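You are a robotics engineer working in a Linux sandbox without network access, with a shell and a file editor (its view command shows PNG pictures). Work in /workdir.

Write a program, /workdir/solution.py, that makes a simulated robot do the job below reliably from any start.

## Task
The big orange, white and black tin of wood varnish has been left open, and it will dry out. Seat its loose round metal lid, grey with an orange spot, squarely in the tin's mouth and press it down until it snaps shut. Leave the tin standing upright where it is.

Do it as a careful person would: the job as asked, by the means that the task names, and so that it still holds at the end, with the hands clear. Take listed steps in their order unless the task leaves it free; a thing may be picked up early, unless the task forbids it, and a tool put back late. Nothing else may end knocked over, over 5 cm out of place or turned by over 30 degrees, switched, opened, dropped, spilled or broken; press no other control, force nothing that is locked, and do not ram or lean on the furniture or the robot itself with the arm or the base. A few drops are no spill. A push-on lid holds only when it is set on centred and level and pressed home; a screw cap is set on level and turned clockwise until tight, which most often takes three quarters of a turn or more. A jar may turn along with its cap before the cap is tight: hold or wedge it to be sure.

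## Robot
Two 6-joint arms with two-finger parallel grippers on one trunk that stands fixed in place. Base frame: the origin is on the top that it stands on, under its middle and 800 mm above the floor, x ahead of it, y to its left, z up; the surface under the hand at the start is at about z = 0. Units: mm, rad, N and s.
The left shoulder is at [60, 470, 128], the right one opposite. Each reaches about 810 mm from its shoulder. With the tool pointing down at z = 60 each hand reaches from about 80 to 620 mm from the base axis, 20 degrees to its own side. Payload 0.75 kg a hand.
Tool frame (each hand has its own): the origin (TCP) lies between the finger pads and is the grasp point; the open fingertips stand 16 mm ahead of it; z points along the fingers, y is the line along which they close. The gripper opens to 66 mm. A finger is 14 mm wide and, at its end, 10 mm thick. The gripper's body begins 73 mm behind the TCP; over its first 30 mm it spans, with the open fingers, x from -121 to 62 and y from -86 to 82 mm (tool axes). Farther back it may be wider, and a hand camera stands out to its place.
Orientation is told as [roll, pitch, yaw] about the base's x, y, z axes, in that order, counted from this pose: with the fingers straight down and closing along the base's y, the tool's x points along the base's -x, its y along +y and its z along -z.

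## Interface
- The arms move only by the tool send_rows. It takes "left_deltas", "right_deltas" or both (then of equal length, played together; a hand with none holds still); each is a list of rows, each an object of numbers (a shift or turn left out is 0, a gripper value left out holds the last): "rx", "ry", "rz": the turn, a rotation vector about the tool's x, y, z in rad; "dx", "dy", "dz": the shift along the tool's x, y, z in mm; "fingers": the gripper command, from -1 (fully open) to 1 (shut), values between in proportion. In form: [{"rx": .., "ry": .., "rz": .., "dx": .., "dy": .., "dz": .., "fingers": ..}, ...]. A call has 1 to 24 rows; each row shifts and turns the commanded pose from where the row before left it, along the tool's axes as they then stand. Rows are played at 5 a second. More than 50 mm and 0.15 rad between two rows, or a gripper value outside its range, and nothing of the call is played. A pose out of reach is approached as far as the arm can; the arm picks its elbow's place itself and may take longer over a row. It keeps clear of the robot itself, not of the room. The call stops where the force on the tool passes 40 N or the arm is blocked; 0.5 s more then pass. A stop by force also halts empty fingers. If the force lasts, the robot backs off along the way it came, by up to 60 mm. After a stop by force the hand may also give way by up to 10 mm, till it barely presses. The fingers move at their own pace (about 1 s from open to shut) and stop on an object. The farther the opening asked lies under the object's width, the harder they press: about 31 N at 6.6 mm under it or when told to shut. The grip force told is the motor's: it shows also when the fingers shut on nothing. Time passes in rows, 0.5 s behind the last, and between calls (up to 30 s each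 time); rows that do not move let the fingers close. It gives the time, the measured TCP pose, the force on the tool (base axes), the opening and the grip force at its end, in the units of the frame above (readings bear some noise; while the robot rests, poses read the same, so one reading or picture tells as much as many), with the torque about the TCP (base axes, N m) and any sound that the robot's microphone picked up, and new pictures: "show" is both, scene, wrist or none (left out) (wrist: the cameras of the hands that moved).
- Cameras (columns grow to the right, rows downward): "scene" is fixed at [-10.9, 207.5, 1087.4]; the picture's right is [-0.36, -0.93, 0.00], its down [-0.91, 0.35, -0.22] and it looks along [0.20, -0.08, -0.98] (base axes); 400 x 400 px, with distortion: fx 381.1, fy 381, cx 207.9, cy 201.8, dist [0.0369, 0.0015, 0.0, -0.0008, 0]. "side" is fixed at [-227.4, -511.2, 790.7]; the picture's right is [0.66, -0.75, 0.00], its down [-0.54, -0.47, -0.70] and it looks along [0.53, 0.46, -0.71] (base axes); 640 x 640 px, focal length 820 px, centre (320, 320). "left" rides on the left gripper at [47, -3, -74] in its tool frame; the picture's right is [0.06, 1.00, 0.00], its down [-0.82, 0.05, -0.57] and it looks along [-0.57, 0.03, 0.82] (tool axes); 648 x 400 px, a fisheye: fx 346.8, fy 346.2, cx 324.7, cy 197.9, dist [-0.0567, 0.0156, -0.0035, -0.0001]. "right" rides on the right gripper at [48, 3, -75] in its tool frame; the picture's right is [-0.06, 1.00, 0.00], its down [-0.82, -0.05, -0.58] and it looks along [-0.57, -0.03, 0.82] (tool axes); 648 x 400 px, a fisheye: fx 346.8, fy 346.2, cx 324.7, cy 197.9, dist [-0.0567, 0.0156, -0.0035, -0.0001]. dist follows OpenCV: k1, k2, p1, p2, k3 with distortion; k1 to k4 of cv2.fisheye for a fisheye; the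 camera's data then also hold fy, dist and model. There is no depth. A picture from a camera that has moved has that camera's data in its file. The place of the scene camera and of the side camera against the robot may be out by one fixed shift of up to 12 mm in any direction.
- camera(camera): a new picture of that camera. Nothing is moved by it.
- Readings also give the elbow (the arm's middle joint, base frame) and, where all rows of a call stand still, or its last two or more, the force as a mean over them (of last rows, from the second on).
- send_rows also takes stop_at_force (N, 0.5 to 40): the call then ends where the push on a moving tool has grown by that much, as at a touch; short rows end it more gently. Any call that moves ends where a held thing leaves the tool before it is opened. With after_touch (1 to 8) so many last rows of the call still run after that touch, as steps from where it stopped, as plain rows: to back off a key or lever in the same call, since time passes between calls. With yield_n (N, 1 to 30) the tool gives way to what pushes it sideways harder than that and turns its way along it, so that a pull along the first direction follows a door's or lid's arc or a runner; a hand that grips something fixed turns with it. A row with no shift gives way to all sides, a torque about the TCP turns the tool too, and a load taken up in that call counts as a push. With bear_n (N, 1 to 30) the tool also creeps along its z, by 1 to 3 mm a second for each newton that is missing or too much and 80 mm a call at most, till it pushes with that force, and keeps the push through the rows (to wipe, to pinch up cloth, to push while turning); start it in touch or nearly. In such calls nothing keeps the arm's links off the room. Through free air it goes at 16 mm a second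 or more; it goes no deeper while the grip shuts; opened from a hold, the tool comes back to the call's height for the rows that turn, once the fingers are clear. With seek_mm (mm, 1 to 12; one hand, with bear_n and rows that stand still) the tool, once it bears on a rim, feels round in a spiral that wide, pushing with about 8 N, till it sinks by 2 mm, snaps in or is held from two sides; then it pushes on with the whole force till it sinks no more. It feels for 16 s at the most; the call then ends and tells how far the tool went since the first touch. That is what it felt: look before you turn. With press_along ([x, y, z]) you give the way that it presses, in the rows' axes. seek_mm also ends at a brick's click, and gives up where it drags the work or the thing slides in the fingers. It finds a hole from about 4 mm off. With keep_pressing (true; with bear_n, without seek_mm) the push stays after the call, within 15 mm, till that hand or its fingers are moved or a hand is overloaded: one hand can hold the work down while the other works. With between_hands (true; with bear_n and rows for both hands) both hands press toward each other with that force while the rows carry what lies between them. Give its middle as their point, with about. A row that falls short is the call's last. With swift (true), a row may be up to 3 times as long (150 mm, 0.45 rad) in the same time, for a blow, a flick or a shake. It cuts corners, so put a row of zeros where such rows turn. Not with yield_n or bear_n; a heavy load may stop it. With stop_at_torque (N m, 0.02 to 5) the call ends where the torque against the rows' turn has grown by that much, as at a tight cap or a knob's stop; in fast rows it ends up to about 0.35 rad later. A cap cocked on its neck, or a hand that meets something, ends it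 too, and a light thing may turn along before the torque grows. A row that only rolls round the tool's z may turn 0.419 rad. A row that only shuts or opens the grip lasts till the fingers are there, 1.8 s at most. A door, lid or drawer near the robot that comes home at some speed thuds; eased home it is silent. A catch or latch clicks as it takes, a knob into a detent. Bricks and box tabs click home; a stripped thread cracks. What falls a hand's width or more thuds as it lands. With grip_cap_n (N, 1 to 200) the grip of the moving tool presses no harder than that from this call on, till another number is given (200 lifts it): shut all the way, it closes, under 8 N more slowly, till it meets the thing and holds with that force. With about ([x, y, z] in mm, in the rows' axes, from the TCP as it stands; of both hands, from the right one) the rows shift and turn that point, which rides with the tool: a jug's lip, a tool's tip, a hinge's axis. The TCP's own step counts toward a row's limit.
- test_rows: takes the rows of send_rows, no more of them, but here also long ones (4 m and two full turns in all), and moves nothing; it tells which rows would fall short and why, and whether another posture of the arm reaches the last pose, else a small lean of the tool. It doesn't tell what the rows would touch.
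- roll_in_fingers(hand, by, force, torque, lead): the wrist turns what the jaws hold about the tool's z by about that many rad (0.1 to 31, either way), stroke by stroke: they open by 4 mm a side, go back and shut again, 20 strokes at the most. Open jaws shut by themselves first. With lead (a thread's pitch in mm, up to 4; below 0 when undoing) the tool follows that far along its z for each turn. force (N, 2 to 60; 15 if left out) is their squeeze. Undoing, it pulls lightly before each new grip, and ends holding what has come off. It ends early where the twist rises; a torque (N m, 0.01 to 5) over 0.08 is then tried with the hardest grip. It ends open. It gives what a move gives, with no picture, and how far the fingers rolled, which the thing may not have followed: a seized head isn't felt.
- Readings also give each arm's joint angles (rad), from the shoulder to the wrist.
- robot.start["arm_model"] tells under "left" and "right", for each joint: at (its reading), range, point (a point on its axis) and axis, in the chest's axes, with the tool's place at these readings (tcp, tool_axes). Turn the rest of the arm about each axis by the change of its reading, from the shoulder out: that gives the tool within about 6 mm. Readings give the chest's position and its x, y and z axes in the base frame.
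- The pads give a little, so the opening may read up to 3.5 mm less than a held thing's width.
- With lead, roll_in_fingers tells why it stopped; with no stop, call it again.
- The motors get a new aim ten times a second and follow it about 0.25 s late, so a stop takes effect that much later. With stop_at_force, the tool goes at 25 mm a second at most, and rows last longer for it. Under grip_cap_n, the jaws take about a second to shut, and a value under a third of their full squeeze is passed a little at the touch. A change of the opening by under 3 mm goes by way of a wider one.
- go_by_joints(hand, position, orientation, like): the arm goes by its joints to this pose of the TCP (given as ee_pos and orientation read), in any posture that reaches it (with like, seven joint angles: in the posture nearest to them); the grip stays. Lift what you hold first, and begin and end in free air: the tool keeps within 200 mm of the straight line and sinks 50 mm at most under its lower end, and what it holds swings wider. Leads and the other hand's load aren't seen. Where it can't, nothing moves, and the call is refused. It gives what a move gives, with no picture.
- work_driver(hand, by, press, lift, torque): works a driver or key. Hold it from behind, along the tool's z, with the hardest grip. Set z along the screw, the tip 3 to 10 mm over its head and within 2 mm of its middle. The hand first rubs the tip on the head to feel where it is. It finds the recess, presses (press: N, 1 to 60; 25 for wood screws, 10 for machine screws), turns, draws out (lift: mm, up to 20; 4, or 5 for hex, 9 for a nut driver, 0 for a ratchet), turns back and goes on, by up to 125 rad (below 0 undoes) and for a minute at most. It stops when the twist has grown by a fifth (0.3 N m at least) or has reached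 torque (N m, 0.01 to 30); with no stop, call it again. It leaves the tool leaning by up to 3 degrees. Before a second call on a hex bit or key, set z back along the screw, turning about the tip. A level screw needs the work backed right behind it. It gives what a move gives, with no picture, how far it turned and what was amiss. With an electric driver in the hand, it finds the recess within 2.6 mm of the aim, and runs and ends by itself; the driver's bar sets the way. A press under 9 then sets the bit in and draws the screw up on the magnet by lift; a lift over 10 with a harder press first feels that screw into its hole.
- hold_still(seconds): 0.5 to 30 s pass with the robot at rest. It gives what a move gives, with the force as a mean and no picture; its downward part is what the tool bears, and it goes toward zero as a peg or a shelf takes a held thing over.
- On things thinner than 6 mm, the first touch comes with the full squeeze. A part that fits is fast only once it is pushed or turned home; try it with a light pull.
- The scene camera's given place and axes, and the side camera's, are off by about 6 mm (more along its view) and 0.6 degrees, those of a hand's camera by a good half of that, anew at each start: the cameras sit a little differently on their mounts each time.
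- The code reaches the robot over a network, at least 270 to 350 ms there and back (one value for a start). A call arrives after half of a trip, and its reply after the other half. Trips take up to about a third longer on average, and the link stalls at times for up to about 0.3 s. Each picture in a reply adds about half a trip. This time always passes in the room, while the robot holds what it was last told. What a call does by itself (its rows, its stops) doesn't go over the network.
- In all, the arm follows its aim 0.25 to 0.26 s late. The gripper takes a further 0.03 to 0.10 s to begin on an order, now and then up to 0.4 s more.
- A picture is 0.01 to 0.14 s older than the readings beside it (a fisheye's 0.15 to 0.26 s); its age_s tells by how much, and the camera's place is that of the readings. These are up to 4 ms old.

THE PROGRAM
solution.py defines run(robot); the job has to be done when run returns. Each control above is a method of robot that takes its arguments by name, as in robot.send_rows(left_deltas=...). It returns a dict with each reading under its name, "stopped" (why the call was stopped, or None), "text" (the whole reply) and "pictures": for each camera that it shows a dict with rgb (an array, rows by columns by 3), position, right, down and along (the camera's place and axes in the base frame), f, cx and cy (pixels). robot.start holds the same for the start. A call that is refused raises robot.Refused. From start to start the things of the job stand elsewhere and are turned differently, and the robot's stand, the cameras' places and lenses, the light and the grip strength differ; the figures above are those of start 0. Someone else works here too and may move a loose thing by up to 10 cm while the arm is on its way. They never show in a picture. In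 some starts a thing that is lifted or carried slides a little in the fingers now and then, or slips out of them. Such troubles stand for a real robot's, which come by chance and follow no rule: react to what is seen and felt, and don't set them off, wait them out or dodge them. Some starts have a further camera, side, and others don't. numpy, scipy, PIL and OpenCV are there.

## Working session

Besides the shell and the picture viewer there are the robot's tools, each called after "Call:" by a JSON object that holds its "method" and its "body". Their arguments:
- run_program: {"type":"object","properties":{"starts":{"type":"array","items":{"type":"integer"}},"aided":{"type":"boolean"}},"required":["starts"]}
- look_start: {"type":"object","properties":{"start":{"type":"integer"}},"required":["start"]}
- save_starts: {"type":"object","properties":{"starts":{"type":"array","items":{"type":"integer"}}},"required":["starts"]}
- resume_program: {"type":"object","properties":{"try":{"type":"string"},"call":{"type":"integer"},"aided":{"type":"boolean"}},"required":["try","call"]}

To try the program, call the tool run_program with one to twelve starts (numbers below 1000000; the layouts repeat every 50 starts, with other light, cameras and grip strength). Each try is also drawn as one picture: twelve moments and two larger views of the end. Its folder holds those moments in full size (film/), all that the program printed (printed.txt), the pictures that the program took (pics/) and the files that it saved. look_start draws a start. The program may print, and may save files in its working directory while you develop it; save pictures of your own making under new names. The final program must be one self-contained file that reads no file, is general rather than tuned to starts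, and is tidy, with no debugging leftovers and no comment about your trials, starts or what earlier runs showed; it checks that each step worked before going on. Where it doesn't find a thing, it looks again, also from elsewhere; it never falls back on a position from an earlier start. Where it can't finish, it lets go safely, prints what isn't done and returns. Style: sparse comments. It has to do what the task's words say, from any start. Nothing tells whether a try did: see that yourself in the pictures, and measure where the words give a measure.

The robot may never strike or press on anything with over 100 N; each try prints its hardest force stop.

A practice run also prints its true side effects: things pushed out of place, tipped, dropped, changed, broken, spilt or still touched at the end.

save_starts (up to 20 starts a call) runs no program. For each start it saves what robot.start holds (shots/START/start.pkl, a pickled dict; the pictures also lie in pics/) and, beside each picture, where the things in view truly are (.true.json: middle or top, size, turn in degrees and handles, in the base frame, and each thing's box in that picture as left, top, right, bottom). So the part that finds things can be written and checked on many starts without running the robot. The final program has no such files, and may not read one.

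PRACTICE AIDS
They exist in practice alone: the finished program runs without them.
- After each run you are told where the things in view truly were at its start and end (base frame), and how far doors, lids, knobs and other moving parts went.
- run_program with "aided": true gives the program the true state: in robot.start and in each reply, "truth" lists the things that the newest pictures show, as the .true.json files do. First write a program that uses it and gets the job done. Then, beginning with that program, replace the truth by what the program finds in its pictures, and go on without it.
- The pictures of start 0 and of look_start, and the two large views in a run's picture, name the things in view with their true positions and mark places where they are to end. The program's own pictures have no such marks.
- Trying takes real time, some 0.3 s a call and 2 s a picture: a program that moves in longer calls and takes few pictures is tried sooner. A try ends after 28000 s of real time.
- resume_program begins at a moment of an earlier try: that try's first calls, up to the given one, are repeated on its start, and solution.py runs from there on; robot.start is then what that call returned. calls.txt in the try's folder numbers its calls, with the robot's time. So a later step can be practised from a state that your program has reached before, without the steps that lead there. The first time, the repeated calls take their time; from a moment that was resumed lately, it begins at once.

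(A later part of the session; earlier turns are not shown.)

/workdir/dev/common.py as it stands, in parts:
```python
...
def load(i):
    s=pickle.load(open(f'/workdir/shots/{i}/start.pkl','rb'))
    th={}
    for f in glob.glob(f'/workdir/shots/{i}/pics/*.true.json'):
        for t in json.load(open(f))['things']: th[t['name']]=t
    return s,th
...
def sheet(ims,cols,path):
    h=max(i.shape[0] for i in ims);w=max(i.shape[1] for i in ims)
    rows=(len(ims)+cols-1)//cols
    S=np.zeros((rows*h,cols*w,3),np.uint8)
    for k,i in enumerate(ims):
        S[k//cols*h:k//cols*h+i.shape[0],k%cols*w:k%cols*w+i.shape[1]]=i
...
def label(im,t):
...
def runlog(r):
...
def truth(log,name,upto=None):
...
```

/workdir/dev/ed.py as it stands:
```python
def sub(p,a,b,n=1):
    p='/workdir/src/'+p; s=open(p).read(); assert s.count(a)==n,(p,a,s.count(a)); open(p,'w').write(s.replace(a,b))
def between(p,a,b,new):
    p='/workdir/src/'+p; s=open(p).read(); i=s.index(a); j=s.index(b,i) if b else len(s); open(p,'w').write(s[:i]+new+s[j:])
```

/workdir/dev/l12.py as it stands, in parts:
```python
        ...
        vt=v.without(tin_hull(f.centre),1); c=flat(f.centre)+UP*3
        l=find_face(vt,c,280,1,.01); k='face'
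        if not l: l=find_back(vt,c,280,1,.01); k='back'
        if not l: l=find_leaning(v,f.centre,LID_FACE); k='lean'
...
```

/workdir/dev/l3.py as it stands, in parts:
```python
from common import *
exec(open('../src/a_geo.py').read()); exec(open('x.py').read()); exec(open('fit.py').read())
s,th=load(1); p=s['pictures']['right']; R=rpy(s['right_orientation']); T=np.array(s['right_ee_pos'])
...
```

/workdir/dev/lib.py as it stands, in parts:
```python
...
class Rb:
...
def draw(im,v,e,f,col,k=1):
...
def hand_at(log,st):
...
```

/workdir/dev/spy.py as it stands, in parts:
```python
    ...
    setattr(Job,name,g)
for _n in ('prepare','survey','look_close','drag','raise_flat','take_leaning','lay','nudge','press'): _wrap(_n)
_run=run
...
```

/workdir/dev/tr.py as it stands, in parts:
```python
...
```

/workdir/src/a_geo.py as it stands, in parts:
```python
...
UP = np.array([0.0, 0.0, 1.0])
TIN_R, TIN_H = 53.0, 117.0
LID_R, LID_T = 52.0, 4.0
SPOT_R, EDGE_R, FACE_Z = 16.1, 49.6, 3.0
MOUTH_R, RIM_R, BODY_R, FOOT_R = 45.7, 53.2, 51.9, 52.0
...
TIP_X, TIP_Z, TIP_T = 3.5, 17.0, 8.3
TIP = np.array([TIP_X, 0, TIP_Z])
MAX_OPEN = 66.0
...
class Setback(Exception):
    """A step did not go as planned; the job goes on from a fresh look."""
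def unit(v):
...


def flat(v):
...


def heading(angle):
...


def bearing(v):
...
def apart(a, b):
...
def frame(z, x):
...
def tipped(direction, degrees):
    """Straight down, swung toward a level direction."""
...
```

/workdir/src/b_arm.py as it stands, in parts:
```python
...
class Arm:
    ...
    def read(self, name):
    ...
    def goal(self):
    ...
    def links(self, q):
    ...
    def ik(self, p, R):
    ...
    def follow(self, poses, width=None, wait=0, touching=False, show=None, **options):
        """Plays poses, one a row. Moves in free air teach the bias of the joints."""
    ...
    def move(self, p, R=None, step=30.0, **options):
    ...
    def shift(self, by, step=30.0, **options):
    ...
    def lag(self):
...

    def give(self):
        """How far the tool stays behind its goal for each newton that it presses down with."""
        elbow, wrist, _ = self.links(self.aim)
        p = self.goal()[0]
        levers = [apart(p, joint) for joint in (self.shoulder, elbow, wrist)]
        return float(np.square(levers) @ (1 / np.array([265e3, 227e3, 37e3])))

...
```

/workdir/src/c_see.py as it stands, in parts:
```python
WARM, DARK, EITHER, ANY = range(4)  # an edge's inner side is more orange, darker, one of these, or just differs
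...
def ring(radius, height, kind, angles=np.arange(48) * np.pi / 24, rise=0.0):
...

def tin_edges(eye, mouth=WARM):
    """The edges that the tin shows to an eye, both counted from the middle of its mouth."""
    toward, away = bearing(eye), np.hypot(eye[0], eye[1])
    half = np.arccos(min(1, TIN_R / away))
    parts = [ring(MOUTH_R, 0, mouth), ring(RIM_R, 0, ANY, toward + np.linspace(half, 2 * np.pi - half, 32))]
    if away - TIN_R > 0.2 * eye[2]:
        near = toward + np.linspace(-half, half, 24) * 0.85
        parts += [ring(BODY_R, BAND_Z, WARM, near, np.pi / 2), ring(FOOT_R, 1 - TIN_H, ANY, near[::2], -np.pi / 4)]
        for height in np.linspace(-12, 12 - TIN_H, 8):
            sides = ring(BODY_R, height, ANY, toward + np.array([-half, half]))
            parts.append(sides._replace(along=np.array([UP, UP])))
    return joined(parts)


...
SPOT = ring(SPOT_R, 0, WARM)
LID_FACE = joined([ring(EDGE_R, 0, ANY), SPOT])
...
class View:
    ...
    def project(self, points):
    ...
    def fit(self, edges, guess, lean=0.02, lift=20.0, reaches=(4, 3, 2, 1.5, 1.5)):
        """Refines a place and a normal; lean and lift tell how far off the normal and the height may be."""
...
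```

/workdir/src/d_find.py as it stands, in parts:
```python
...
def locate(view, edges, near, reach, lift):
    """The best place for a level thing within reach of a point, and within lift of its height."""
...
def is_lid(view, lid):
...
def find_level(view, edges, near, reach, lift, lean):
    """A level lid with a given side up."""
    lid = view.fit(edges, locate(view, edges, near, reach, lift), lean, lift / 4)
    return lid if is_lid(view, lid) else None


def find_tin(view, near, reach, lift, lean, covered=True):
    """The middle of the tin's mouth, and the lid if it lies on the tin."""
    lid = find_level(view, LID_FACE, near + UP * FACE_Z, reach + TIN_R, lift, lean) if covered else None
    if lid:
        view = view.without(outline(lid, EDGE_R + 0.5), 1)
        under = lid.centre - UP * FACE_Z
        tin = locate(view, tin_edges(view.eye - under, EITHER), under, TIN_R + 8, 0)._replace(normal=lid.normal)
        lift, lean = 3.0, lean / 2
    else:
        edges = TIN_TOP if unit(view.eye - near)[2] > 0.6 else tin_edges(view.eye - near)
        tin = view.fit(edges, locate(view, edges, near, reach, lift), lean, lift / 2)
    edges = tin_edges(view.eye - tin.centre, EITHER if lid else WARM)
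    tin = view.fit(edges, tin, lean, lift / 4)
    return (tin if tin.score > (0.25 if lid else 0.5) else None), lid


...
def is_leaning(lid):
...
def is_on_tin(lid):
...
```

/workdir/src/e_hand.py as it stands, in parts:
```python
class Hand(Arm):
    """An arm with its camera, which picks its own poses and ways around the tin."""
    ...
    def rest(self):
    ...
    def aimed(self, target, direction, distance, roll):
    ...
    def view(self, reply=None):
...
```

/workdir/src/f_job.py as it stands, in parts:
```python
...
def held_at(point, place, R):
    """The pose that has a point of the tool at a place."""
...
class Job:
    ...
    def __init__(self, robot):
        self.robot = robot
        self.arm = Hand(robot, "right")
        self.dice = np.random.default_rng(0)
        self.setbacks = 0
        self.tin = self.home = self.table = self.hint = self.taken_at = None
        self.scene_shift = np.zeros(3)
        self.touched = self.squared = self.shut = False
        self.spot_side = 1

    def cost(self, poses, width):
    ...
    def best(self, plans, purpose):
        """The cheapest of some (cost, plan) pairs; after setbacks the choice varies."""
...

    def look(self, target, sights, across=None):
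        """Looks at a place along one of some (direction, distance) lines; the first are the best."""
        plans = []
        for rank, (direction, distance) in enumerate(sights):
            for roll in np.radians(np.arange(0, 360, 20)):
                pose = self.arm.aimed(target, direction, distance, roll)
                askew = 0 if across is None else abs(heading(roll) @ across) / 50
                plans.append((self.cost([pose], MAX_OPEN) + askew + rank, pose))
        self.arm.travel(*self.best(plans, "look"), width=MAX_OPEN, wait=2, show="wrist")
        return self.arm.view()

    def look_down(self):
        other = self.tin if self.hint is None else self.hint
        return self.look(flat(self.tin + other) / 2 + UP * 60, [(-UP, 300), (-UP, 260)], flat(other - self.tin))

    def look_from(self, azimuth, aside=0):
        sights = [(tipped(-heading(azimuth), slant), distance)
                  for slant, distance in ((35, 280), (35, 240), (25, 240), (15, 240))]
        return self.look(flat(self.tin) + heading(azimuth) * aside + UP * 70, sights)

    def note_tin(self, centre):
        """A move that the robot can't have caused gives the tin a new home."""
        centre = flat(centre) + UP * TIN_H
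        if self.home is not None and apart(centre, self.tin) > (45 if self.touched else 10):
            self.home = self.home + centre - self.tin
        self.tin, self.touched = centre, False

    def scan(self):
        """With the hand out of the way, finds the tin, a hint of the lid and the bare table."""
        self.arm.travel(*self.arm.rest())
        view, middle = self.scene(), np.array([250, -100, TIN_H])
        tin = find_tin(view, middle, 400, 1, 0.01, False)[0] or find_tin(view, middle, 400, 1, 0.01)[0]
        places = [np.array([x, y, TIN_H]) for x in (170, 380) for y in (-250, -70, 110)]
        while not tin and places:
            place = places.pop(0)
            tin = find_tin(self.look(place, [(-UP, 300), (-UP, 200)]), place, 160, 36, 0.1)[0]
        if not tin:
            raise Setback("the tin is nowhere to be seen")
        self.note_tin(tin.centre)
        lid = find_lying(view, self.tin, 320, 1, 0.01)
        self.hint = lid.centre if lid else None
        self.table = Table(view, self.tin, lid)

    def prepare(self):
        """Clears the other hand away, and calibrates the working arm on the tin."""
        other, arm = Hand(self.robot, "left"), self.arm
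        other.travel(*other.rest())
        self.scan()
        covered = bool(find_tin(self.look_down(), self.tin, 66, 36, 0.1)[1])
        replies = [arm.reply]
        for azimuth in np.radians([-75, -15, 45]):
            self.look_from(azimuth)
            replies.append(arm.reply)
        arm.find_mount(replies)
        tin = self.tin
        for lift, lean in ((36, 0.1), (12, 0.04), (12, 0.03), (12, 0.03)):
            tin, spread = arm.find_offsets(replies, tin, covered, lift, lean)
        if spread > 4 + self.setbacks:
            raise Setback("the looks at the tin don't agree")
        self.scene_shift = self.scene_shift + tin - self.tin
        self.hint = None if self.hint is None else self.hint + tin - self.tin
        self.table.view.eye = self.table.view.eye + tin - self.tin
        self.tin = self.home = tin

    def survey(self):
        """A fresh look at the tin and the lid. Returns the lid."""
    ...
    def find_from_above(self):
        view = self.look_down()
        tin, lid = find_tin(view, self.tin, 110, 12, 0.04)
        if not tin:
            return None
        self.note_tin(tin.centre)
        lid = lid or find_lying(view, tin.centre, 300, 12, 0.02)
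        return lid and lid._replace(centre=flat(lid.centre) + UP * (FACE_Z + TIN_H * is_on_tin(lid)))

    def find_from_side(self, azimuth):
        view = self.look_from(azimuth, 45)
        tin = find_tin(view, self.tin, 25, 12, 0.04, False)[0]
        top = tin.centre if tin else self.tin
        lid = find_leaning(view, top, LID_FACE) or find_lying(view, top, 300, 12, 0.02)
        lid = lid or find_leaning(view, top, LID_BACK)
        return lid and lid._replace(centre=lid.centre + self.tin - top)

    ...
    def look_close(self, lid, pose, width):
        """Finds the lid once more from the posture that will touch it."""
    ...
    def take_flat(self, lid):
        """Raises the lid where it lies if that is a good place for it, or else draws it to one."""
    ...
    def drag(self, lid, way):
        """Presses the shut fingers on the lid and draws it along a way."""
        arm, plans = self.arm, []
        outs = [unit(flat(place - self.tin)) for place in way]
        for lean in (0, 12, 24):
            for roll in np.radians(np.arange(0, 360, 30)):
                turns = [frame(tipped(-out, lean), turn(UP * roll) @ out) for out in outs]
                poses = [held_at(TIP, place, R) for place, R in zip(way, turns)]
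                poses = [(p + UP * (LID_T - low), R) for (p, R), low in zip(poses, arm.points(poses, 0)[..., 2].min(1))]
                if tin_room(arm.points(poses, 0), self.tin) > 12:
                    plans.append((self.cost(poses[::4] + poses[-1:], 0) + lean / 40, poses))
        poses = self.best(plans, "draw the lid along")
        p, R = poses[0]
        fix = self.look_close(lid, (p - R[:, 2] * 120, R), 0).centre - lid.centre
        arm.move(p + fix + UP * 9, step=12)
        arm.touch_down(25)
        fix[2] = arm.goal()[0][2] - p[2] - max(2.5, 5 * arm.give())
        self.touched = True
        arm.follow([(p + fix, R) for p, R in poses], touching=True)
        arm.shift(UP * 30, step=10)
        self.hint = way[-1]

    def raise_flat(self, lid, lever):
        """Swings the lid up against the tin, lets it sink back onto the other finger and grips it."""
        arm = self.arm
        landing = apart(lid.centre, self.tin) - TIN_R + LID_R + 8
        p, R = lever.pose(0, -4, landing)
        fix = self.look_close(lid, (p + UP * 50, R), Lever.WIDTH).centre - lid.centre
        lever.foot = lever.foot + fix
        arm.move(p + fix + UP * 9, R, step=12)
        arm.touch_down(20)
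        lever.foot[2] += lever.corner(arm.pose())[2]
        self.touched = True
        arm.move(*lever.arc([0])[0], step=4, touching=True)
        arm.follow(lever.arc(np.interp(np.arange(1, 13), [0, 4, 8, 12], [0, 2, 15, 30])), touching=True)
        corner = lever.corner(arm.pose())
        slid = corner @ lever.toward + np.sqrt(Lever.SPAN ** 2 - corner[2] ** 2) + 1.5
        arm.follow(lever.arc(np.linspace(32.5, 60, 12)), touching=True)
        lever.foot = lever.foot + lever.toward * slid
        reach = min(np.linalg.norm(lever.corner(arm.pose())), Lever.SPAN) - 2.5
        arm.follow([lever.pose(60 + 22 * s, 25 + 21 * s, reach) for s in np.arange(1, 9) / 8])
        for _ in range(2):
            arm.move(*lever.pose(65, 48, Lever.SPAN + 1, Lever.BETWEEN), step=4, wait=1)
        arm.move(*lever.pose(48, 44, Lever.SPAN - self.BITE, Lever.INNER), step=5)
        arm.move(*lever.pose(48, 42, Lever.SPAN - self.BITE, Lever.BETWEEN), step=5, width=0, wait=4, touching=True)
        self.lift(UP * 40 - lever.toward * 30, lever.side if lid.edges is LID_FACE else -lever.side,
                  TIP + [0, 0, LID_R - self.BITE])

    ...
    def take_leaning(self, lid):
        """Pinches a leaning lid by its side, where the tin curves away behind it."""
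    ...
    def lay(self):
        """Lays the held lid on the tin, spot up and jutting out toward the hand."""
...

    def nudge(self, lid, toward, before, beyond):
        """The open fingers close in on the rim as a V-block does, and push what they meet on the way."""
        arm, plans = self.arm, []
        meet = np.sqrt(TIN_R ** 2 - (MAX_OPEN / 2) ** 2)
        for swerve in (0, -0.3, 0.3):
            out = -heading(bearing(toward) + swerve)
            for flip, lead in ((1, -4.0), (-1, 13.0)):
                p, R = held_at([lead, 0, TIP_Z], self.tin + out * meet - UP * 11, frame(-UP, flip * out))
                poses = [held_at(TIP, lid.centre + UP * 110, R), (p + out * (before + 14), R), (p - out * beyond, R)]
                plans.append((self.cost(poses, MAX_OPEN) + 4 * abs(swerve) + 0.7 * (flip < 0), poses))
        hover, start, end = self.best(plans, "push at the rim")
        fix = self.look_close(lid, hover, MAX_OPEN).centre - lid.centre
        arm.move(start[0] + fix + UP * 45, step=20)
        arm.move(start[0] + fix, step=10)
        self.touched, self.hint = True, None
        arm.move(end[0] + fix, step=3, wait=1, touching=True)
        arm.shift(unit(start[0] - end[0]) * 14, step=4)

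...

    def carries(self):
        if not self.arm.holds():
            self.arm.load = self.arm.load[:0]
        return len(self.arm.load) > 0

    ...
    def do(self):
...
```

```bash
cd /workdir/dev && python3 tr.py 021_start12 nudge 0; python3 tr.py 021_start37 nudge 0; python3 tr.py 021_start37 nudge 1; python3 tr.py 020_start18 nudge 0; python3 tr.py 021_start24 nudge 0; cat > t3.py <<'EOF'
from lib import *
ims=[]
for r,ns in (('021_start12',(3,5,8,11)),('021_start37',(3,)),('021_start22',(1,))):
  log,tags=runlog(r)
  for n in ns:
    t=[t for t in tags if t[0]=='survey'][n]
    H=hand_at(log,t[3]); i=t[2]; v=H.view(log[i]); tin,lid=find_tin(v,t[3][2],110,12,.04)
    d=np.array(truth(log,'lid',i+1)['centre'])-truth(log,'wood varnish tin',i+1)['centre']
    print(r,i,tin.centre,'%.2f'%tin.score,lid.centre-tin.centre,d,np.degrees(lid.normal),np.degrees(tin.normal),v.eye-tin.centre)
    im=cv2.resize(log[i]['pictures']['right']['rgb'],None,fx=3,fy=3,interpolation=cv2.INTER_CUBIC); draw(im,v,tin.edges,tin,(0,255,0),3); draw(im,v,lid.edges,lid,(255,0,0),3)
    u=(v.project(lid.centre)*3).astype(int)+300; im=np.pad(im,((300,300),(300,300),(0,0)))
    ims.append(label(im[u[1]-280:u[1]+280,u[0]-280:u[0]+280],i))
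sheet(ims,3,'v.png')
EOF
rm -f v.png; python3 t3.py
```

```text
u [-0.7  0.8  0. ] tin [  41. -118.   59.] mine [  34.9 -117.4  117. ]
51 143.2 tip [-204.   -77.3  275.1] z [ -3.   -9.  -56.5] op 65.6 f 0 F [ 1.  -0.4 -8.5] | lid (array([-21.3,  -0. , 119. ]), 0) tin (array([ 0.,  0., 59.]), 0)
52 148.8 tip [-386.6  -25.1  291.7] z [ -1.8  -2.4 -57.2] op 65.6 f 0 F [-0.2 -1.9 -7.1] | lid (array([-21.3,  -0. , 119. ]), 0) tin (array([ 0.,  0., 59.]), 0)
53 151.3 tip [-429.1   13.8  296.1] z [  0.2  -1.7 -57.3] op 65.6 f 0 F [-0.7 -1.9 -8.3] | lid  tin (array([ 0.,  0., 59.]), 0)
54 157.0 tip [-49.7 -22.7 230.6] z [ -1.    0.4 -57.3] op 65.6 f 0 F [-8.9  8.2 -6. ] | lid (array([-21.3,  -0. , 119. ]), 0) tin (array([ 0.,  0., 59.]), 0)
55 158.8 tip [-18.3   2.5 224.1] z [ -1.3   0.4 -57.3] op 65.6 f 0 F [-9.5  6.8 -5.5] | lid (array([-21.3,  -0. , 119. ]), 0) tin (array([ 0.,  0., 59.]), 0)
56 161.1 tip [-86.2  -1.8 155. ] z [  0.2  -0.4 -57.3] op 65.6 f 0 F [ 10.3 -10.3   2.7] | lid (array([-21.3,  -0. , 119. ]), 0) tin (array([ 0.,  0., 59.]), 0)
57 163.0 tip [-86.4  -1.7 106.5] z [ -0.6   0.3 -57.3] op 65.6 f 0 F [ 1.2 -1.7  7.6] | lid (array([-21.3,  -0. , 119. ]), 0) tin (array([ 0.,  0., 59.]), 0)
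58 166.5 tip [-48.4   0.4 107. ] z [ -0.2  -0.2 -57.3] op 65.6 f 0 F [-10.5   7.6  -3.7] | lid (array([ -5.2,   3.2, 119. ]), 0) tin (array([ 0.,  0., 59.]), 0)
59 168.2 tip [-62.2   0.  108.4] z [  0.3  -0.2 -57.3] op 65.6 f 0 F [ 9.  -8.   0.5] | lid (array([ -5.2,   3.2, 119. ]), 0) tin (array([ 0.,  0., 59.]), 0)
u [-0.8  0.6  0. ] tin [124. -36.  59.] mine [133.6 -39.8 117. ]
48 135.7 tip [-21.7  -0.2 229.7] z [ -0.1  -0.  -57.3] op 66.1 f 0 F [-7.6 17.2 -9.7] | lid (array([-25.,   0., 119.]), 0) tin (array([ 0.,  0., 59.]), 0)
49 138.0 tip [-89.5  -1.9 153.4] z [ -0.2   0.  -57.3] op 66.1 f 0 F [  5.7 -18.4   4.6] | lid (array([-25.,   0., 119.]), 0) tin (array([ 0.,  0., 59.]), 0)
50 139.8 tip [-90.5  -1.6 107.8] z [ -0.   -0.3 -57.3] op 66.1 f 0 F [ 1.9 -3.3  6.8] | lid (array([-25.,   0., 119.]), 0) tin (array([ 0.,  0., 59.]), 0)
51 143.7 tip [-47.6  -0.4 107.3] z [ -0.2   0.3 -57.3] op 66.1 f 0 F [-6.8 15.  -4.6] | lid (array([ -5.4,   2.2, 119. ]), 0) tin (array([ 0.,  0., 59.]), 0)
52 145.4 tip [-61.   -0.8 107.3] z [ -0.    0.1 -57.3] op 66.1 f 0 F [  5.7 -17.2   2.6] | lid (array([ -5.4,   2.2, 119. ]), 0) tin (array([ 0.,  0., 59.]), 0)
u [-0.5  0.9  0. ] tin [124. -36.  59.] mine [130.1 -32.8 117. ]
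55 155.8 tip [-11.3   0.8 228.7] z [ -0.3   0.2 -57.3] op 66.1 f 0 F [-15.3  12.1 -10.9] | lid (array([ -5.8,   0. , 119. ]), 0) tin (array([ 0.,  0., 59.]), 0)
56 157.2 tip [-11.    0.7 228.8] z [ -0.3   0.2 -57.3] op 66.1 f 0 F [-12.3   9.5  -8.6] | lid (array([ -5.8,   0. , 119. ]), 0) tin (array([ 0.,  0., 59.]), 0)
57 159.5 tip [-77.8   2.1 155.3] z [  0.1  -0.2 -57.3] op 66.1 f 0 F [ 12.5 -12.8   5.3] | lid (array([ -5.8,   0. , 119. ]), 0) tin (array([ 0.,  0., 59.]), 0)
58 161.5 tip [-78.    1.3 108.1] z [  0.1  -0.1 -57.3] op 66.1 f 0 F [ 3.2 -1.8  6.2] | lid (array([ -5.8,   0. , 119. ]), 0) tin (array([ 0.,  0., 59.]), 0)
59 164.5 tip [-50.2   0.8 109.6] z [ -0.4   0.1 -57.3] op 66.1 f 0 F [-16.1  11.1  -3.2] | lid (array([  6.5,  -2.7, 119. ]), 0) tin (array([ 7. , -1.9, 59. ]), 0)
60 166.2 tip [-62.5   1.5 109.5] z [ -0.2  -0.  -57.3] op 66.1 f 0 F [ 12.5 -11.7   1.9] | lid (array([  6.5,  -2.7, 119. ]), 0) tin (array([ 7. , -1.9, 59. ]), 0)
u [-0.9  0.4  0. ] tin [  75. -203.   59.] mine [  78.7 -208.6  117. ]
42 119.2 tip [-71.4   0.3 179.3] z [  3.7  -0.2 -57.2] op 66.1 f 0 F [ 0.7 -1.4  7.2] | lid (array([-29.1,  -0. , 119. ]), 0) tin (array([ 0.,  0., 59.]), 0)
43 122.2 tip [-91.6  -1.1 156.9] z [ -0.4   1.1 -57.3] op 66.1 f 0 F [-0.6 -1.7  6.2] | lid (array([-29.1,  -0. , 119. ]), 0) tin (array([ 0.,  0., 59.]), 0)
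44 124.4 tip [-92.5  -1.7 107.9] z [ -0.2   0.3 -57.3] op 66.1 f 0 F [ 1.4 -0.8  6.1] | lid (array([-29.1,  -0. , 119. ]), 0) tin (array([ 0.,  0., 59.]), 0)
45 128.5 tip [-47.7  -3.2 107.7] z [ -0.2  -0.5 -57.3] op 66.1 f 0 F [-7.2  9.1 -2.1] | lid (array([  2.2,   0. , 119. ]), 0) tin (array([ 3.6, -0.4, 59. ]), 0)
46 130.1 tip [-59.6  -1.  109.1] z [ -0.1  -0.9 -57.3] op 66.1 f 0 F [  3.7 -11.2   0. ] | lid (array([  2.2,   0. , 119. ]), 0) tin (array([ 3.6, -0.4, 59. ]), 0)
u [1. 0. 0.] tin [ 197. -245.   59.] mine [ 198.4 -249.9  117. ]
39 115.2 tip [-27.9  -0.6 229.4] z [  0.1   0.  -57.3] op 66.1 f 0 F [5.7 7.8 6. ] | lid (array([-28.,   0., 119.]), 0) tin (array([ 0.,  0., 59.]), 0)
40 117.3 tip [-87.9   0.8 152.6] z [  0.4  -0.2 -57.3] op 66.1 f 0 F [ 4.1 11.3  3.3] | lid (array([-28.,   0., 119.]), 0) tin (array([ 0.,  0., 59.]), 0)
41 119.1 tip [-90.1   1.8 104.9] z [  0.1  -0.7 -57.3] op 66.1 f 0 F [ 1.3 -0.6  6.3] | lid (array([-28.,   0., 119.]), 0) tin (array([ 0.,  0., 59.]), 0)
42 123.2 tip [-47.2   3.4 107.2] z [ -0.3   0.2 -57.3] op 66.1 f 0 F [-9.3 -7.9 -1.5] | lid (array([  3. ,  -0.1, 119. ]), 0) tin (array([ 3. , -0.1, 59. ]), 0)
43 124.8 tip [-59.7   1.7 108.4] z [ -0.    0.2 -57.3] op 66.1 f 0 F [ 4.7 11.1  0.2] | lid (array([  3. ,  -0.1, 119. ]), 0) tin (array([ 4. , -0.1, 59. ]), 0)
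021_start12 61 [  34.1 -119.1  120.4] 0.55 [ 0.3 -3.6  3.2] [ 1. -6. 60.] [ 0.9 -2.9 57.2] [ 0.9 -2.9 57.2] [ -2.8   4.1 238.4]
021_start12 83 [  30.1 -111.6  120.1] 0.51 [ 5.1 -9.2  3. ] [ 2. -4. 60.] [ 0.8 -2.2 57.2] [ 0.8 -2.1 57.3] [  2.8  -7.  241.9]
021_start12 104 [  19.3 -100.6  120.4] 0.47 [ 7.6 -7.4  2.9] [ 2. -4. 60.] [ 0.7 -1.8 57.3] [ 0.8 -1.8 57.3] [  3.2   0.5 239.3]
021_start12 125 [ 12.7 -98.1 121.2] 0.53 [ 8.8 -4.3  2.9] [ 2. -4. 60.] [ 0.6 -2.  57.3] [ 0.7 -2.  57.3] [ -1.3   4.  237.8]
021_start37 54 [130.1 -32.8 120.2] 0.41 [  5.1 -10.2   3. ] [ 3. -5. 60.] [ 0.7 -2.2 57.3] [ 0.7 -2.1 57.3] [  1.2  -7.8 239.5]
021_start22 17 [ 181.  -173.1  123.2] 0.64 [1.1 1.5 3.3] [ 3.  1. 60.] [-0.8 -2.8 57.2] [-0.7 -2.9 57.2] [ -2.4   5.1 238.2]
```

View /workdir/dev/v.png

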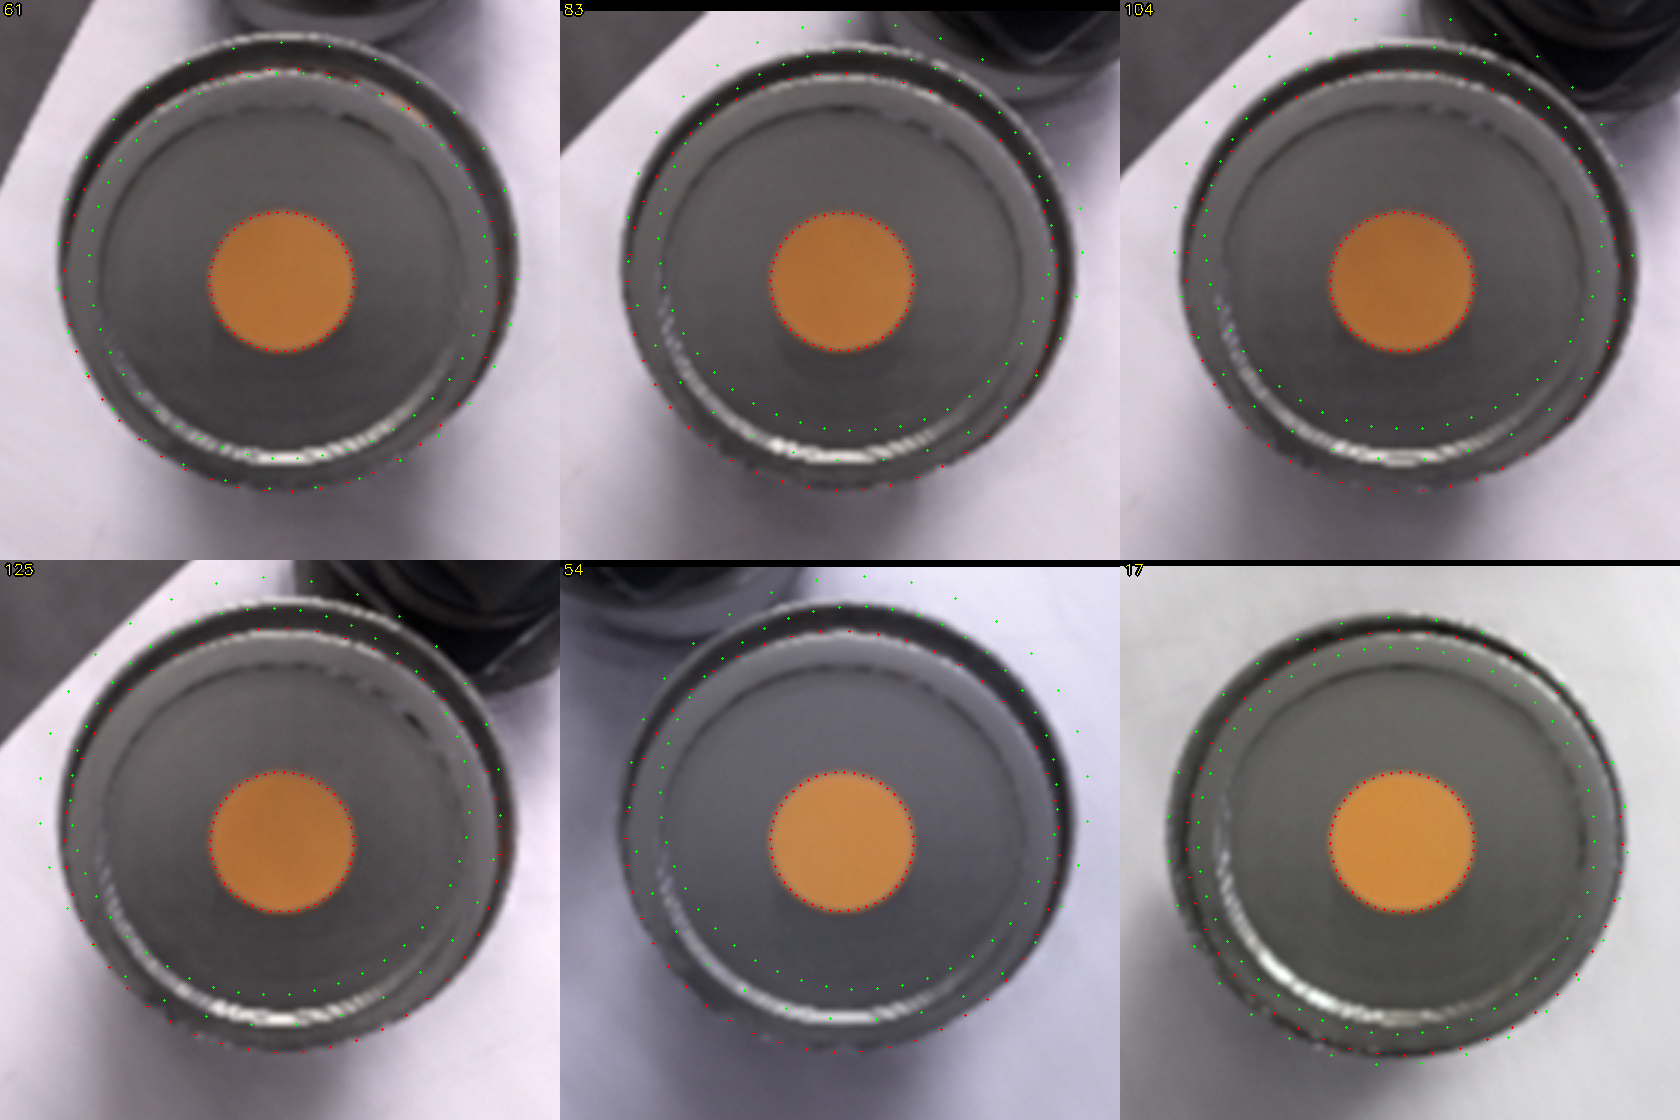

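```bash
cd /workdir/dev
cat > t8.py <<'EOF'
from lib import *
# free fits of each ring on centred lids
rows=[]
for r in sorted(glob.glob('../runs/01[89]_*'))+sorted(glob.glob('../runs/0[2-9]*')):
    r=r.split('/')[-1]
    try: log,tags=runlog(r)
    except Exception: continue
    for t in [t for t in tags if t[0]=='survey']:
        i=t[2]; L=truth(log,'lid',i+1); T=truth(log,'wood varnish tin',i+1)
        if not L or 'right' not in log[i]['pictures']: continue
        H=hand_at(log,t[3]); v=H.view(log[i])
        if L['centre'][2]<110:
            f=find_tin(v,t[3][2],110,12,.04)[0]
            if f and abs(v.eye[2]-360)<30:
                z=[v.fit(e,f._replace(normal=UP),.001,20,(1.5,1.5,1.5)).centre[2] for e in (ring(MOUTH_R,0,WARM),ring(RIM_R,0,ANY))]; print(r,i,'open: mouth, rim',np.array(z))
            continue
        if apart(L['centre'],T['centre'])>0: continue
        tin,lid=find_tin(v,t[3][2],110,12,.04); lid=lid._replace(normal=UP)
        fs=[v.fit(e,lid,.001,20,(1.5,1.2,1.2)) for e in (SPOT,ring(EDGE_R,0,ANY),ring(RIM_R,-3,ANY))]
        print(r,i,'spot, edge, rim(+3)',np.array([f.centre[2] for f in fs]),'rim-spot',(fs[2].centre-fs[0].centre)[:2],'both %.1f'%lid.centre[2])
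EOF
python3 t8.py
```

```text
018_start18 25 open: mouth, rim [118.9 118.5]
018_start44 26 spot, edge, rim(+3) [124.6 123.8 123.3] rim-spot [ 0.4 -0.2] both 124.6
018_start7 37 open: mouth, rim [118.1 118.6]
018_start7 48 open: mouth, rim [118.3 117.8]
019_start18 12 open: mouth, rim [119.7 119.3]
019_start4 9 open: mouth, rim [118.5 118.8]
019_start4 18 open: mouth, rim [118.5 117.4]
019_start4 50 open: mouth, rim [117.8 117. ]
019_start4 58 open: mouth, rim [118.3 117.3]
019_start4 61 open: mouth, rim [118.5 117. ]
019_start4 64 open: mouth, rim [118.1 116.9]
019_start7 9 open: mouth, rim [117.9 117.9]
019_start7 19 open: mouth, rim [118.1 118. ]
019_start7 57 spot, edge, rim(+3) [123.  132.2 119.8] rim-spot [-0.1  0.1] both 126.1
019_start7 65 spot, edge, rim(+3) [123.9 132.4 120. ] rim-spot [ 0.2 -0.2] both 128.4
019_start7 72 spot, edge, rim(+3) [123.9 132.3 120.4] rim-spot [ 0.1 -0.1] both 127.6
019_start7 80 spot, edge, rim(+3) [123.7 133.2 120.4] rim-spot [ 0.1 -0.2] both 127.7
019_start7 88 spot, edge, rim(+3) [122.5 125.8 119.9] rim-spot [ 0.2 -0.1] both 123.1
020_start14 53 spot, edge, rim(+3) [125.3 135.1 122.4] rim-spot [ 0.2 -0.2] both 127.8
020_start18 14 open: mouth, rim [119.7 119.2]
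020_start4 10 open: mouth, rim [117.9 117.8]
020_start4 20 open: mouth, rim [117.8 117.2]
020_start4 65 spot, edge, rim(+3) [123.7 132.  119.9] rim-spot [ 0.2 -0.2] both 127.1
020_start4 72 spot, edge, rim(+3) [124.3 133.  121. ] rim-spot [ 0.4 -0.2] both 127.8
021_start12 10 open: mouth, rim [118.1 118.6]
021_start12 22 open: mouth, rim [118.3 117.5]
021_start24 9 open: mouth, rim [117.9 119. ]
021_start24 57 spot, edge, rim(+3) [122.6 121.8 120.1] rim-spot [ 0.1 -0.1] both 122.0
021_start24 65 spot, edge, rim(+3) [125.1 122.  120.8] rim-spot [0.4 0.1] both 126.3
021_start25 41 spot, edge, rim(+3) [124.4 132.7 122.9] rim-spot [ 0.4 -0.9] both 127.9
021_start25 53 spot, edge, rim(+3) [125.7 135.3 122.9] rim-spot [ 0.2 -0.3] both 129.1
021_start37 9 open: mouth, rim [118.  116.1]
021_start37 19 open: mouth, rim [118.4 116.1]
021_start37 75 spot, edge, rim(+3) [123.2 122.  119.7] rim-spot [ 0.2 -0.1] both 122.8
021_start37 76 spot, edge, rim(+3) [123.8 121.7 120.4] rim-spot [ 0.3 -0.3] both 124.0
021_start37 77 spot, edge, rim(+3) [123.9 127.2 119.7] rim-spot [ 0.2 -0.1] both 124.4
021_start37 78 spot, edge, rim(+3) [123.8 121.8 119.9] rim-spot [0.3 0. ] both 123.1
```

```bash
cd /workdir/dev && cat > p.py <<'EOF'
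from ed import *
sub('a_geo.py','16.1, 49.6, 3.0','16.3, 49.9, 3.0')
between('c_see.py','def tin_edges(','    if away - TIN_R','''def tin_edges(eye, covered=False):
    """The edges that the tin shows to an eye, both counted from the middle of its mouth."""
    toward, away = bearing(eye), np.hypot(eye[0], eye[1])
    half = np.arccos(min(1, TIN_R / away))
    parts = [ring(MOUTH_R, 0, EITHER, np.arange(24) * np.pi / 12) if covered else ring(MOUTH_R, 0, WARM),
             ring(RIM_R, 0, ANY, toward + np.linspace(half, 2 * np.pi - half, 72 if covered else 32))]
''')
sub('d_find.py','tin_edges(view.eye - under, EITHER)','tin_edges(view.eye - under, True)')
sub('d_find.py','tin_edges(view.eye - tin.centre, EITHER if lid else WARM)','tin_edges(view.eye - tin.centre, bool(lid))')
sub('d_find.py','''    lid = view.fit(edges, locate(view, edges, near, reach, lift), lean, lift / 4)
    return lid if is_lid(view, lid) else None
''','''    lid = view.fit(edges, locate(view, edges, near, reach, lift), lean, lift / 4)
    if not is_lid(view, lid):
        return None
    if edges is LID_FACE and is_on_tin(lid):  # there its edge is easily taken for the tin's
        return view.fit(SPOT, lid._replace(normal=UP), lean, lift / 4)._replace(edges=edges)
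    return lid
''')
EOF
python3 p.py; cat > t5.py <<'EOF'
from lib import *
# tin under lid in all logged overhead surveys
import sys
E=[]
for r in sorted(glob.glob('../runs/01[89]_*'))+sorted(glob.glob('../runs/0[2-9]*')):
    r=r.split('/')[-1]
    if len(sys.argv)>1 and r<sys.argv[1]: continue
    try: log,tags=runlog(r)
    except Exception: continue
    for t in [t for t in tags if t[0]=='survey']:
        i=t[2]; L=truth(log,'lid',i+1); T=truth(log,'wood varnish tin',i+1)
        if not L or L['centre'][2]<110 or 'right' not in log[i]['pictures']: continue
        H=hand_at(log,t[3]); v=H.view(log[i]); tin,lid=find_tin(v,t[3][2],110,12,.04)
        d=(np.array(L['centre'])-T['centre'])[:2]
        if not(tin and lid): print(r,i,d,'NONE'); continue
        e=(lid.centre-tin.centre)[:2]-d; E.append(np.r_[np.linalg.norm(e),tin.score,lid.centre[2],np.degrees(np.arccos(lid.normal[2]))])
        if np.linalg.norm(e)>1.6: print(r,i,d,e,'%.2f'%tin.score)
print(len(E)); np.set_printoptions(precision=2); print(np.percentile(E,[0,10,50,90,100],axis=0))
EOF
python3 t5.py
```

```text
021_start12 118 [ 3. -4.] [-1.4  1.1] 0.92
021_start37 47 [ 20. -15.] [-1.4  1. ] 0.90
021_start37 54 [ 3. -5.] [-0.9  1.5] 0.90
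64
[[  0.01   0.78 118.66   0.  ]
 [  0.2    0.84 120.13   0.01]
 [  0.56   0.89 121.     0.09]
 [  1.25   0.92 122.46   0.4 ]
 [  1.79   0.95 124.81   0.78]]
```

```bash
cd /workdir/dev && cat > p.py <<'EOF'
from ed import *
sub('d_find.py','(0.25 if lid else 0.5)','(0.4 if lid else 0.5)')
between('b_arm.py','    def give(self)',None,'''    def stride(self):
        """A step down that adds a few newtons to a touch, by how much the arm gives in this posture."""
        elbow, wrist, _ = self.links(self.aim)
        levers = [apart(self.goal()[0], joint) for joint in (self.shoulder, elbow, wrist)]
        return float(np.clip(np.square(levers) @ (2.8 / np.array([265e3, 227e3, 37e3])), 1.0, 2.1))

    def touch_down(self, reach):
        """Sinks in short steps until the tool rests on something. Returns the force read before that."""
        stride, lags, forces = self.stride(), [self.lag()[2]], [self.read("ft_force")[2]]
        for _ in range(int(reach / stride)):
            self.shift(-UP * stride, touching=True)
            lags.append(self.lag()[2])
            forces.append(self.read("ft_force")[2])
            if max(lags) - lags[-1] > 1.25 * stride or forces[-1] - np.median(forces[:-1]) > 7:
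                return np.median(forces[:-1])
        raise Setback("the fingers found nothing under them")

    def bear_down(self, force):
        """Sinks on in short steps until the force reads that high."""
        for _ in range(16):
            if self.read("ft_force")[2] > force:
                return
            self.shift(-UP * 0.7 * self.stride(), touching=True)

    def relax(self):
        """Makes the place that the tool has come to its goal."""
        self.aim = self.ik(self.pose()[0], self.goal()[1])


''')
f='f_job.py'
sub(f,'self.arm = Hand(robot, "right")','self.arm, self.idle = Hand(robot, "right"), Hand(robot, "left")')
between(f,'        other, arm = Hand(self.robot, "left"), self.arm','        arm.find_mount','''        arm = self.arm
        self.idle.travel(*self.idle.rest())
        self.scan()
        covered = bool(find_tin(self.look_down(), self.tin, 66, 36, 0.1)[1])
        replies = [arm.reply]
        for azimuth in np.radians([-75, -15, 45, -135, -45, -105]):
            if len(replies) < 4 and self.look_from(azimuth):
                replies.append(arm.reply)
''')
between(f,'    def look(self','    def note_tin','''    def look(self, target, sights, across=None):
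        """Looks at a place along one of some (direction, distance) lines, the first being the best."""
        plans = []
        for rank, (direction, distance) in enumerate(sights):
            for roll in np.radians(np.arange(0, 360, 20)):
                pose = self.arm.aimed(target, direction, distance, roll)
                askew = 0 if across is None else abs(heading(roll) @ across) / 50
                plans.append((self.cost([pose], MAX_OPEN) + askew + rank, pose))
        if not any(np.isfinite(cost) for cost, _ in plans):
            return None
        self.arm.travel(*self.best(plans, "look"), width=MAX_OPEN, wait=2, show="wrist")
        return self.arm.view()

    def look_down(self, place, other=None):
        """Looks from above at a place, or at two."""
        other = place if other is None else other
        sights = [(-UP, 300), (-UP, 250), (tipped(unit(flat(place - self.arm.shoulder)), 20), 280)]
        view = self.look(flat(place + other) / 2 + UP * 60, sights, flat(other - place))
        if not view:
            raise Setback("no way to look from above")
        return view

    def look_from(self, azimuth, aside=0):
        sights = [(tipped(-heading(azimuth), slant), distance)
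                  for slant, distance in ((35, 280), (35, 240), (25, 240), (15, 240), (5, 220))]
        return self.look(flat(self.tin) + heading(azimuth) * aside + UP * 70, sights)

''')
sub(f,'self.look(place, [(-UP, 300), (-UP, 200)])','self.look_down(place)')
sub(f,'self.look_down(), self.tin, 66','self.look_down(self.tin), self.tin, 66')
sub(f,'view = self.look_down()','view = self.look_down(self.tin, self.hint)')
sub(f,'''        view = self.look_from(azimuth, 45)
''','''        view = self.look_from(azimuth, 45)
        if not view:
            return None
''')
between(f,'        p, R = poses[0]\n        fix = self.look_close','    def raise_flat','''        fix = self.land(lid, *poses[0])[0]
        arm.follow([(p + fix - UP * 0.5, R) for p, R in poses], touching=True)
        arm.shift(UP * 30, step=10)
        self.hint = way[-1]

    def land(self, lid, p, R):
        """Sets the shut fingers on the lid. Returns how far that is from the plan, and the unloaded force reading."""
        fix = self.look_close(lid, (p - R[:, 2] * 120, R), 0).centre - lid.centre
        self.arm.move(p + fix + UP * 9, step=12)
        self.touched = True
        unloaded = self.arm.touch_down(25)
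        return self.arm.goal()[0] - p, unloaded

''')
sub(f,'''        arm.touch_down(20)
''','''        arm.touch_down(20)
        arm.relax()
''')
between(f,'    def nudge(self','    def carries','''    def centre(self, lid):
        """The open fingers push the lid until both meet the tin, which squares it with the rim."""
        arm, plans = self.arm, []
        meet, clear = np.sqrt(TIN_R ** 2 - (MAX_OPEN / 2) ** 2), apart(lid.centre, self.tin) + 14
        for swerve in (0, -0.3, 0.3, -0.6, 0.6):
            out = heading(bearing(lid.centre - self.tin) + swerve)
            for flip, lead in ((1, -2.0), (-1, 12.0)):
                p, R = held_at([lead, 0, TIP_Z], self.tin + out * meet - UP * 11, frame(-UP, flip * out))
                poses = [held_at(TIP, lid.centre + UP * 110, R), (p + out * clear, R), (p - out * 6, R)]
                plans.append((self.cost(poses, MAX_OPEN) + 4 * abs(swerve) + 0.7 * (flip < 0), poses))
        hover, start, end = self.best(plans, "centre the lid")
        fix = self.look_close(lid, hover, MAX_OPEN).centre - lid.centre
        arm.move(start[0] + fix + UP * 45, step=20)
        arm.move(start[0] + fix, step=10)
        self.touched, self.squared, self.hint = True, True, None
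        arm.move(end[0] + fix, step=3, wait=1, touching=True)
        arm.shift(unit(start[0] - end[0]) * 14, step=4)

    def land_on_top(self, lid, place):
        poses = [held_at(TIP, place, frame(-UP, heading(roll))) for roll in np.arange(12) * np.pi / 6]
        return self.land(lid, *self.best([(self.cost([pose], 0), pose) for pose in poses], "press on the lid"))[1]

    def press(self, lid):
        unloaded = self.land_on_top(lid, lid.centre)
        self.arm.bear_down(unloaded + 18)
        self.arm.follow([], wait=3)
        self.arm.shift(UP * 35, step=6)
        self.shut = self.squared = "snap" in self.arm.heard
        if not self.shut:
            raise Setback("the lid didn't snap")

    def put_back(self, lid):
        """Bears on the shut tin behind its middle, so that it can't tip, and slides it home."""
        arm, way = self.arm, self.home - self.tin
        unloaded = self.land_on_top(lid, lid.centre - unit(way) * 30)
        arm.bear_down(unloaded + 14)
        target = arm.pose()[0] + way
        for _ in range(4):
            left = flat(target - arm.pose()[0])
            if left @ unit(way) > 2:
                arm.shift(left, step=3, touching=True)
        arm.shift(-flat(arm.lag()), step=3, touching=True)
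        arm.shift(UP * 35, step=6)

    def step(self):
        """Does the next thing that the job needs. Returns True when nothing is left to do."""
        if self.home is None:
            self.prepare()
        if self.carries():
            self.lay()
            return False
        lid = self.survey()
        offset = apart(lid.centre, self.tin)
        if not is_on_tin(lid):
            self.take_leaning(lid) if is_leaning(lid) else self.take_flat(lid)
        elif not self.shut and offset > (2.5 if self.squared else 1.5):
            self.centre(lid)
        elif not self.shut:
            self.press(lid)
        elif apart(self.tin, self.home) > 7:
            self.put_back(lid)
        else:
            return True
        return False

''')
EOF
python3 p.py; sed -i "s/'lay','nudge','press'/'lay','centre','press','put_back'/" spy.py; ./b.sh spy.py
cat > p2.py <<'EOF'
from lib import *
# reachable looks for the leaning layouts, and calibration looks for all
LEAN={1:(-3,74,67),5:(33,-63,70),25:(61,13,82),29:(7,-74,66),43:(49,-37,83),13:(49,-40,82),14:(45,55,72),20:(50,52,70),45:(62,-5,83)}
for i in range(50):
    s,th=load(i); J=Job(Rb(s)); t=flat(th['wood varnish tin']['centre'])+UP*117; J.tin=t
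    def travel(p,R,**k): J.eye=p+R@J.arm.CAMERA
    J.arm.travel=travel; J.arm.view=lambda: True
    def slant(az,aside=0):
        if not J.look_from(np.radians(az),aside): return None
        return J.eye
    c=[slant(a) for a in (-75,-15,45,-135)]
    c=[None if e is None else int(np.degrees(np.arctan2(apart(e,t),e[2]-70))) for e in c]
    m=''
    if i in LEAN:
        x,y,ti=LEAN[i]; u=unit([x,y,0]); a=np.radians(ti); n=u*np.sin(a)+UP*np.cos(a); L=flat(t)+[x,y,50]
        es=[slant(az,45) for az in (-20,50,-85,115,-150,np.degrees(bearing(u)))]
        m=[None if e is None else round(float(unit(e-L)@n),2) for e in es]
    if m or c[:3]!=[35,35,35] and min(k or 0 for k in c[:3])<30: print(i,t[:2],c,m)
EOF
python3 p2.py; sed -i 's/l=find_face(vt,c,280,1,.01)/l=find_level(vt,LID_FACE,c,280,1,.01)/; s/l=find_back(vt,c,280,1,.01)/l=find_level(vt,LID_BACK,c,280,1,.01)/' l12.py; python3 l12.py | grep -E "cov|NO|no lid|lean" | cut -c1-150
```

```text
1 [ 204. -254.] [35, 35, 34, 25] [-0.12, 0.57, -0.43, 0.71, -0.17, 0.78]
5 [181.  38.] [35, 35, 4, 35] [0.54, -0.03, 0.68, -0.16, 0.08, 0.75]
6 [158. -78.] [35, 35, 25, 35] 
8 [179. -58.] [35, 35, 25, 35] 
9 [166. -93.] [35, 35, 25, 35] 
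10 [133. -34.] [35, 35, 25, 35] 
11 [ 162. -110.] [35, 35, 25, 35] 
13 [ 131. -101.] [35, 35, 25, 35] [0.57, -0.1, 0.38, -0.41, -0.29, 0.61]
14 [ 158. -190.] [35, 35, 35, 35] [0.23, 0.71, -0.36, 0.24, -0.47, 0.71]
20 [ 141. -183.] [35, 35, 35, 35] [0.31, 0.74, -0.3, 0.23, -0.45, 0.74]
21 [  86. -235.] [25, 35, 35, 35] 
23 [133. -91.] [35, 35, 25, 35] 
25 [ 115. -180.] [35, 35, 35, 35] [0.49, 0.45, -0.16, -0.18, -0.61, 0.61]
26 [  79. -235.] [25, 35, 35, 35] 
27 [169. -52.] [35, 35, 25, 35] 
29 [200. -12.] [35, 35, 14, 35] [0.37, -0.04, 0.79, -0.09, 0.36, 0.79]
30 [141.  43.] [35, 35, 4, 35] 
32 [161.  21.] [35, 35, 4, 35] 
33 [164.  40.] [35, 35, 4, 35] 
34 [199. -87.] [35, 35, 25, 35] 
35 [131.  61.] [35, 35, 4, 14] 
36 [162.  76.] [35, 35, 4, 35] 
37 [143. -37.] [35, 35, 25, 35] 
39 [  74. -250.] [25, 35, 35, 35] 
42 [  79. -235.] [25, 35, 35, 35] 
43 [153. -29.] [35, 35, 14, 35] [0.57, -0.11, 0.35, -0.33, -0.32, 0.6]
45 [117. -78.] [35, 35, 25, 35] [0.57, 0.19, 0.01, -0.24, -0.55, 0.6]
48 [177. -30.] [35, 35, 14, 35] 
49 [159. -73.] [35, 35, 25, 35] 
1 tin 0.67 [ 9.  -2.7 -0.6] lean 0.66 [-2.7 73.6 46.8] | true (array([-3., 74., 49.]), 67) 3.0s
5 tin 0.60 [12.4 -6.7  1.2] no lid | true (array([ 33., -63.,  49.]), 70) 2.9s
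6 cov tin 0.84 [ 5.2 -3.1 -1.1] top 0.92 [ 52.2 -34.1   2. ] | true (array([ 42., -27., 119.]), 0) 2.7s
8 cov tin 0.63 [ -1.5 -13.5  -0.5] top 0.92 [ 19.4 -60.3   2.5] | true (array([ 21., -47., 119.]), 0) 3.4s
13 tin 0.65 [12.5 -3.2  0.3] no lid | true  2.8s
14 tin 0.64 [15.5 -1.8 -1.2] no lid | true  2.8s
20 tin 0.85 [ 4.9  0.6 -0.9] no lid | true  2.7s
22 tin 0.54 [ 8.1 12.6 -0.5] no lid | true (array([ 22.,  17., 119.]), 0) 3.0s
25 tin 0.79 [6.5 5.3 0.4] no lid | true (array([61., 13., 51.]), 82) 2.2s
29 tin 0.64 [  1.3 -12.4  -0.7] lean 0.55 [  7.5 -75.1  48.8] | true (array([  7., -74.,  48.]), 66) 2.3s
43 tin 0.64 [  6.8 -13.3  -1. ] no lid | true (array([ 49., -37.,  51.]), 83) 2.8s
44 cov tin 0.75 [-13.8  -3.    0.5] top 0.92 [-12.8 -12.7   3.5] | true (array([  2.,  -8., 119.]), 0) 3.6s
45 tin 0.85 [-3.8 -8.9  0.9] no lid | true  2.9s
49 cov tin 0.58 [-1.5  6.7  1. ] top 0.92 [39.4 24.1  4. ] | true  3.4s
51 tin 0.62 [-2.2 23.4 -1.2] lean 0.65 [-2.2 74.  46.2] | true (array([-3., 74., 49.]), 67) 2.1s
55 tin 0.67 [ 1.8 -0.4  1. ] no lid | true (array([ 33., -63.,  49.]), 70) 2.3s
56 cov tin 0.93 [-0.3 -8.2  1. ] top 0.92 [ 42.  -34.4   4. ] | true (array([ 42., -27., 119.]), 0) 3.1s
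58 cov tin 0.76 [-3.   8.2  1.2] top 0.92 [ 17.8 -39.    4. ] | true (array([ 21., -47., 119.]), 0) 3.0s
```

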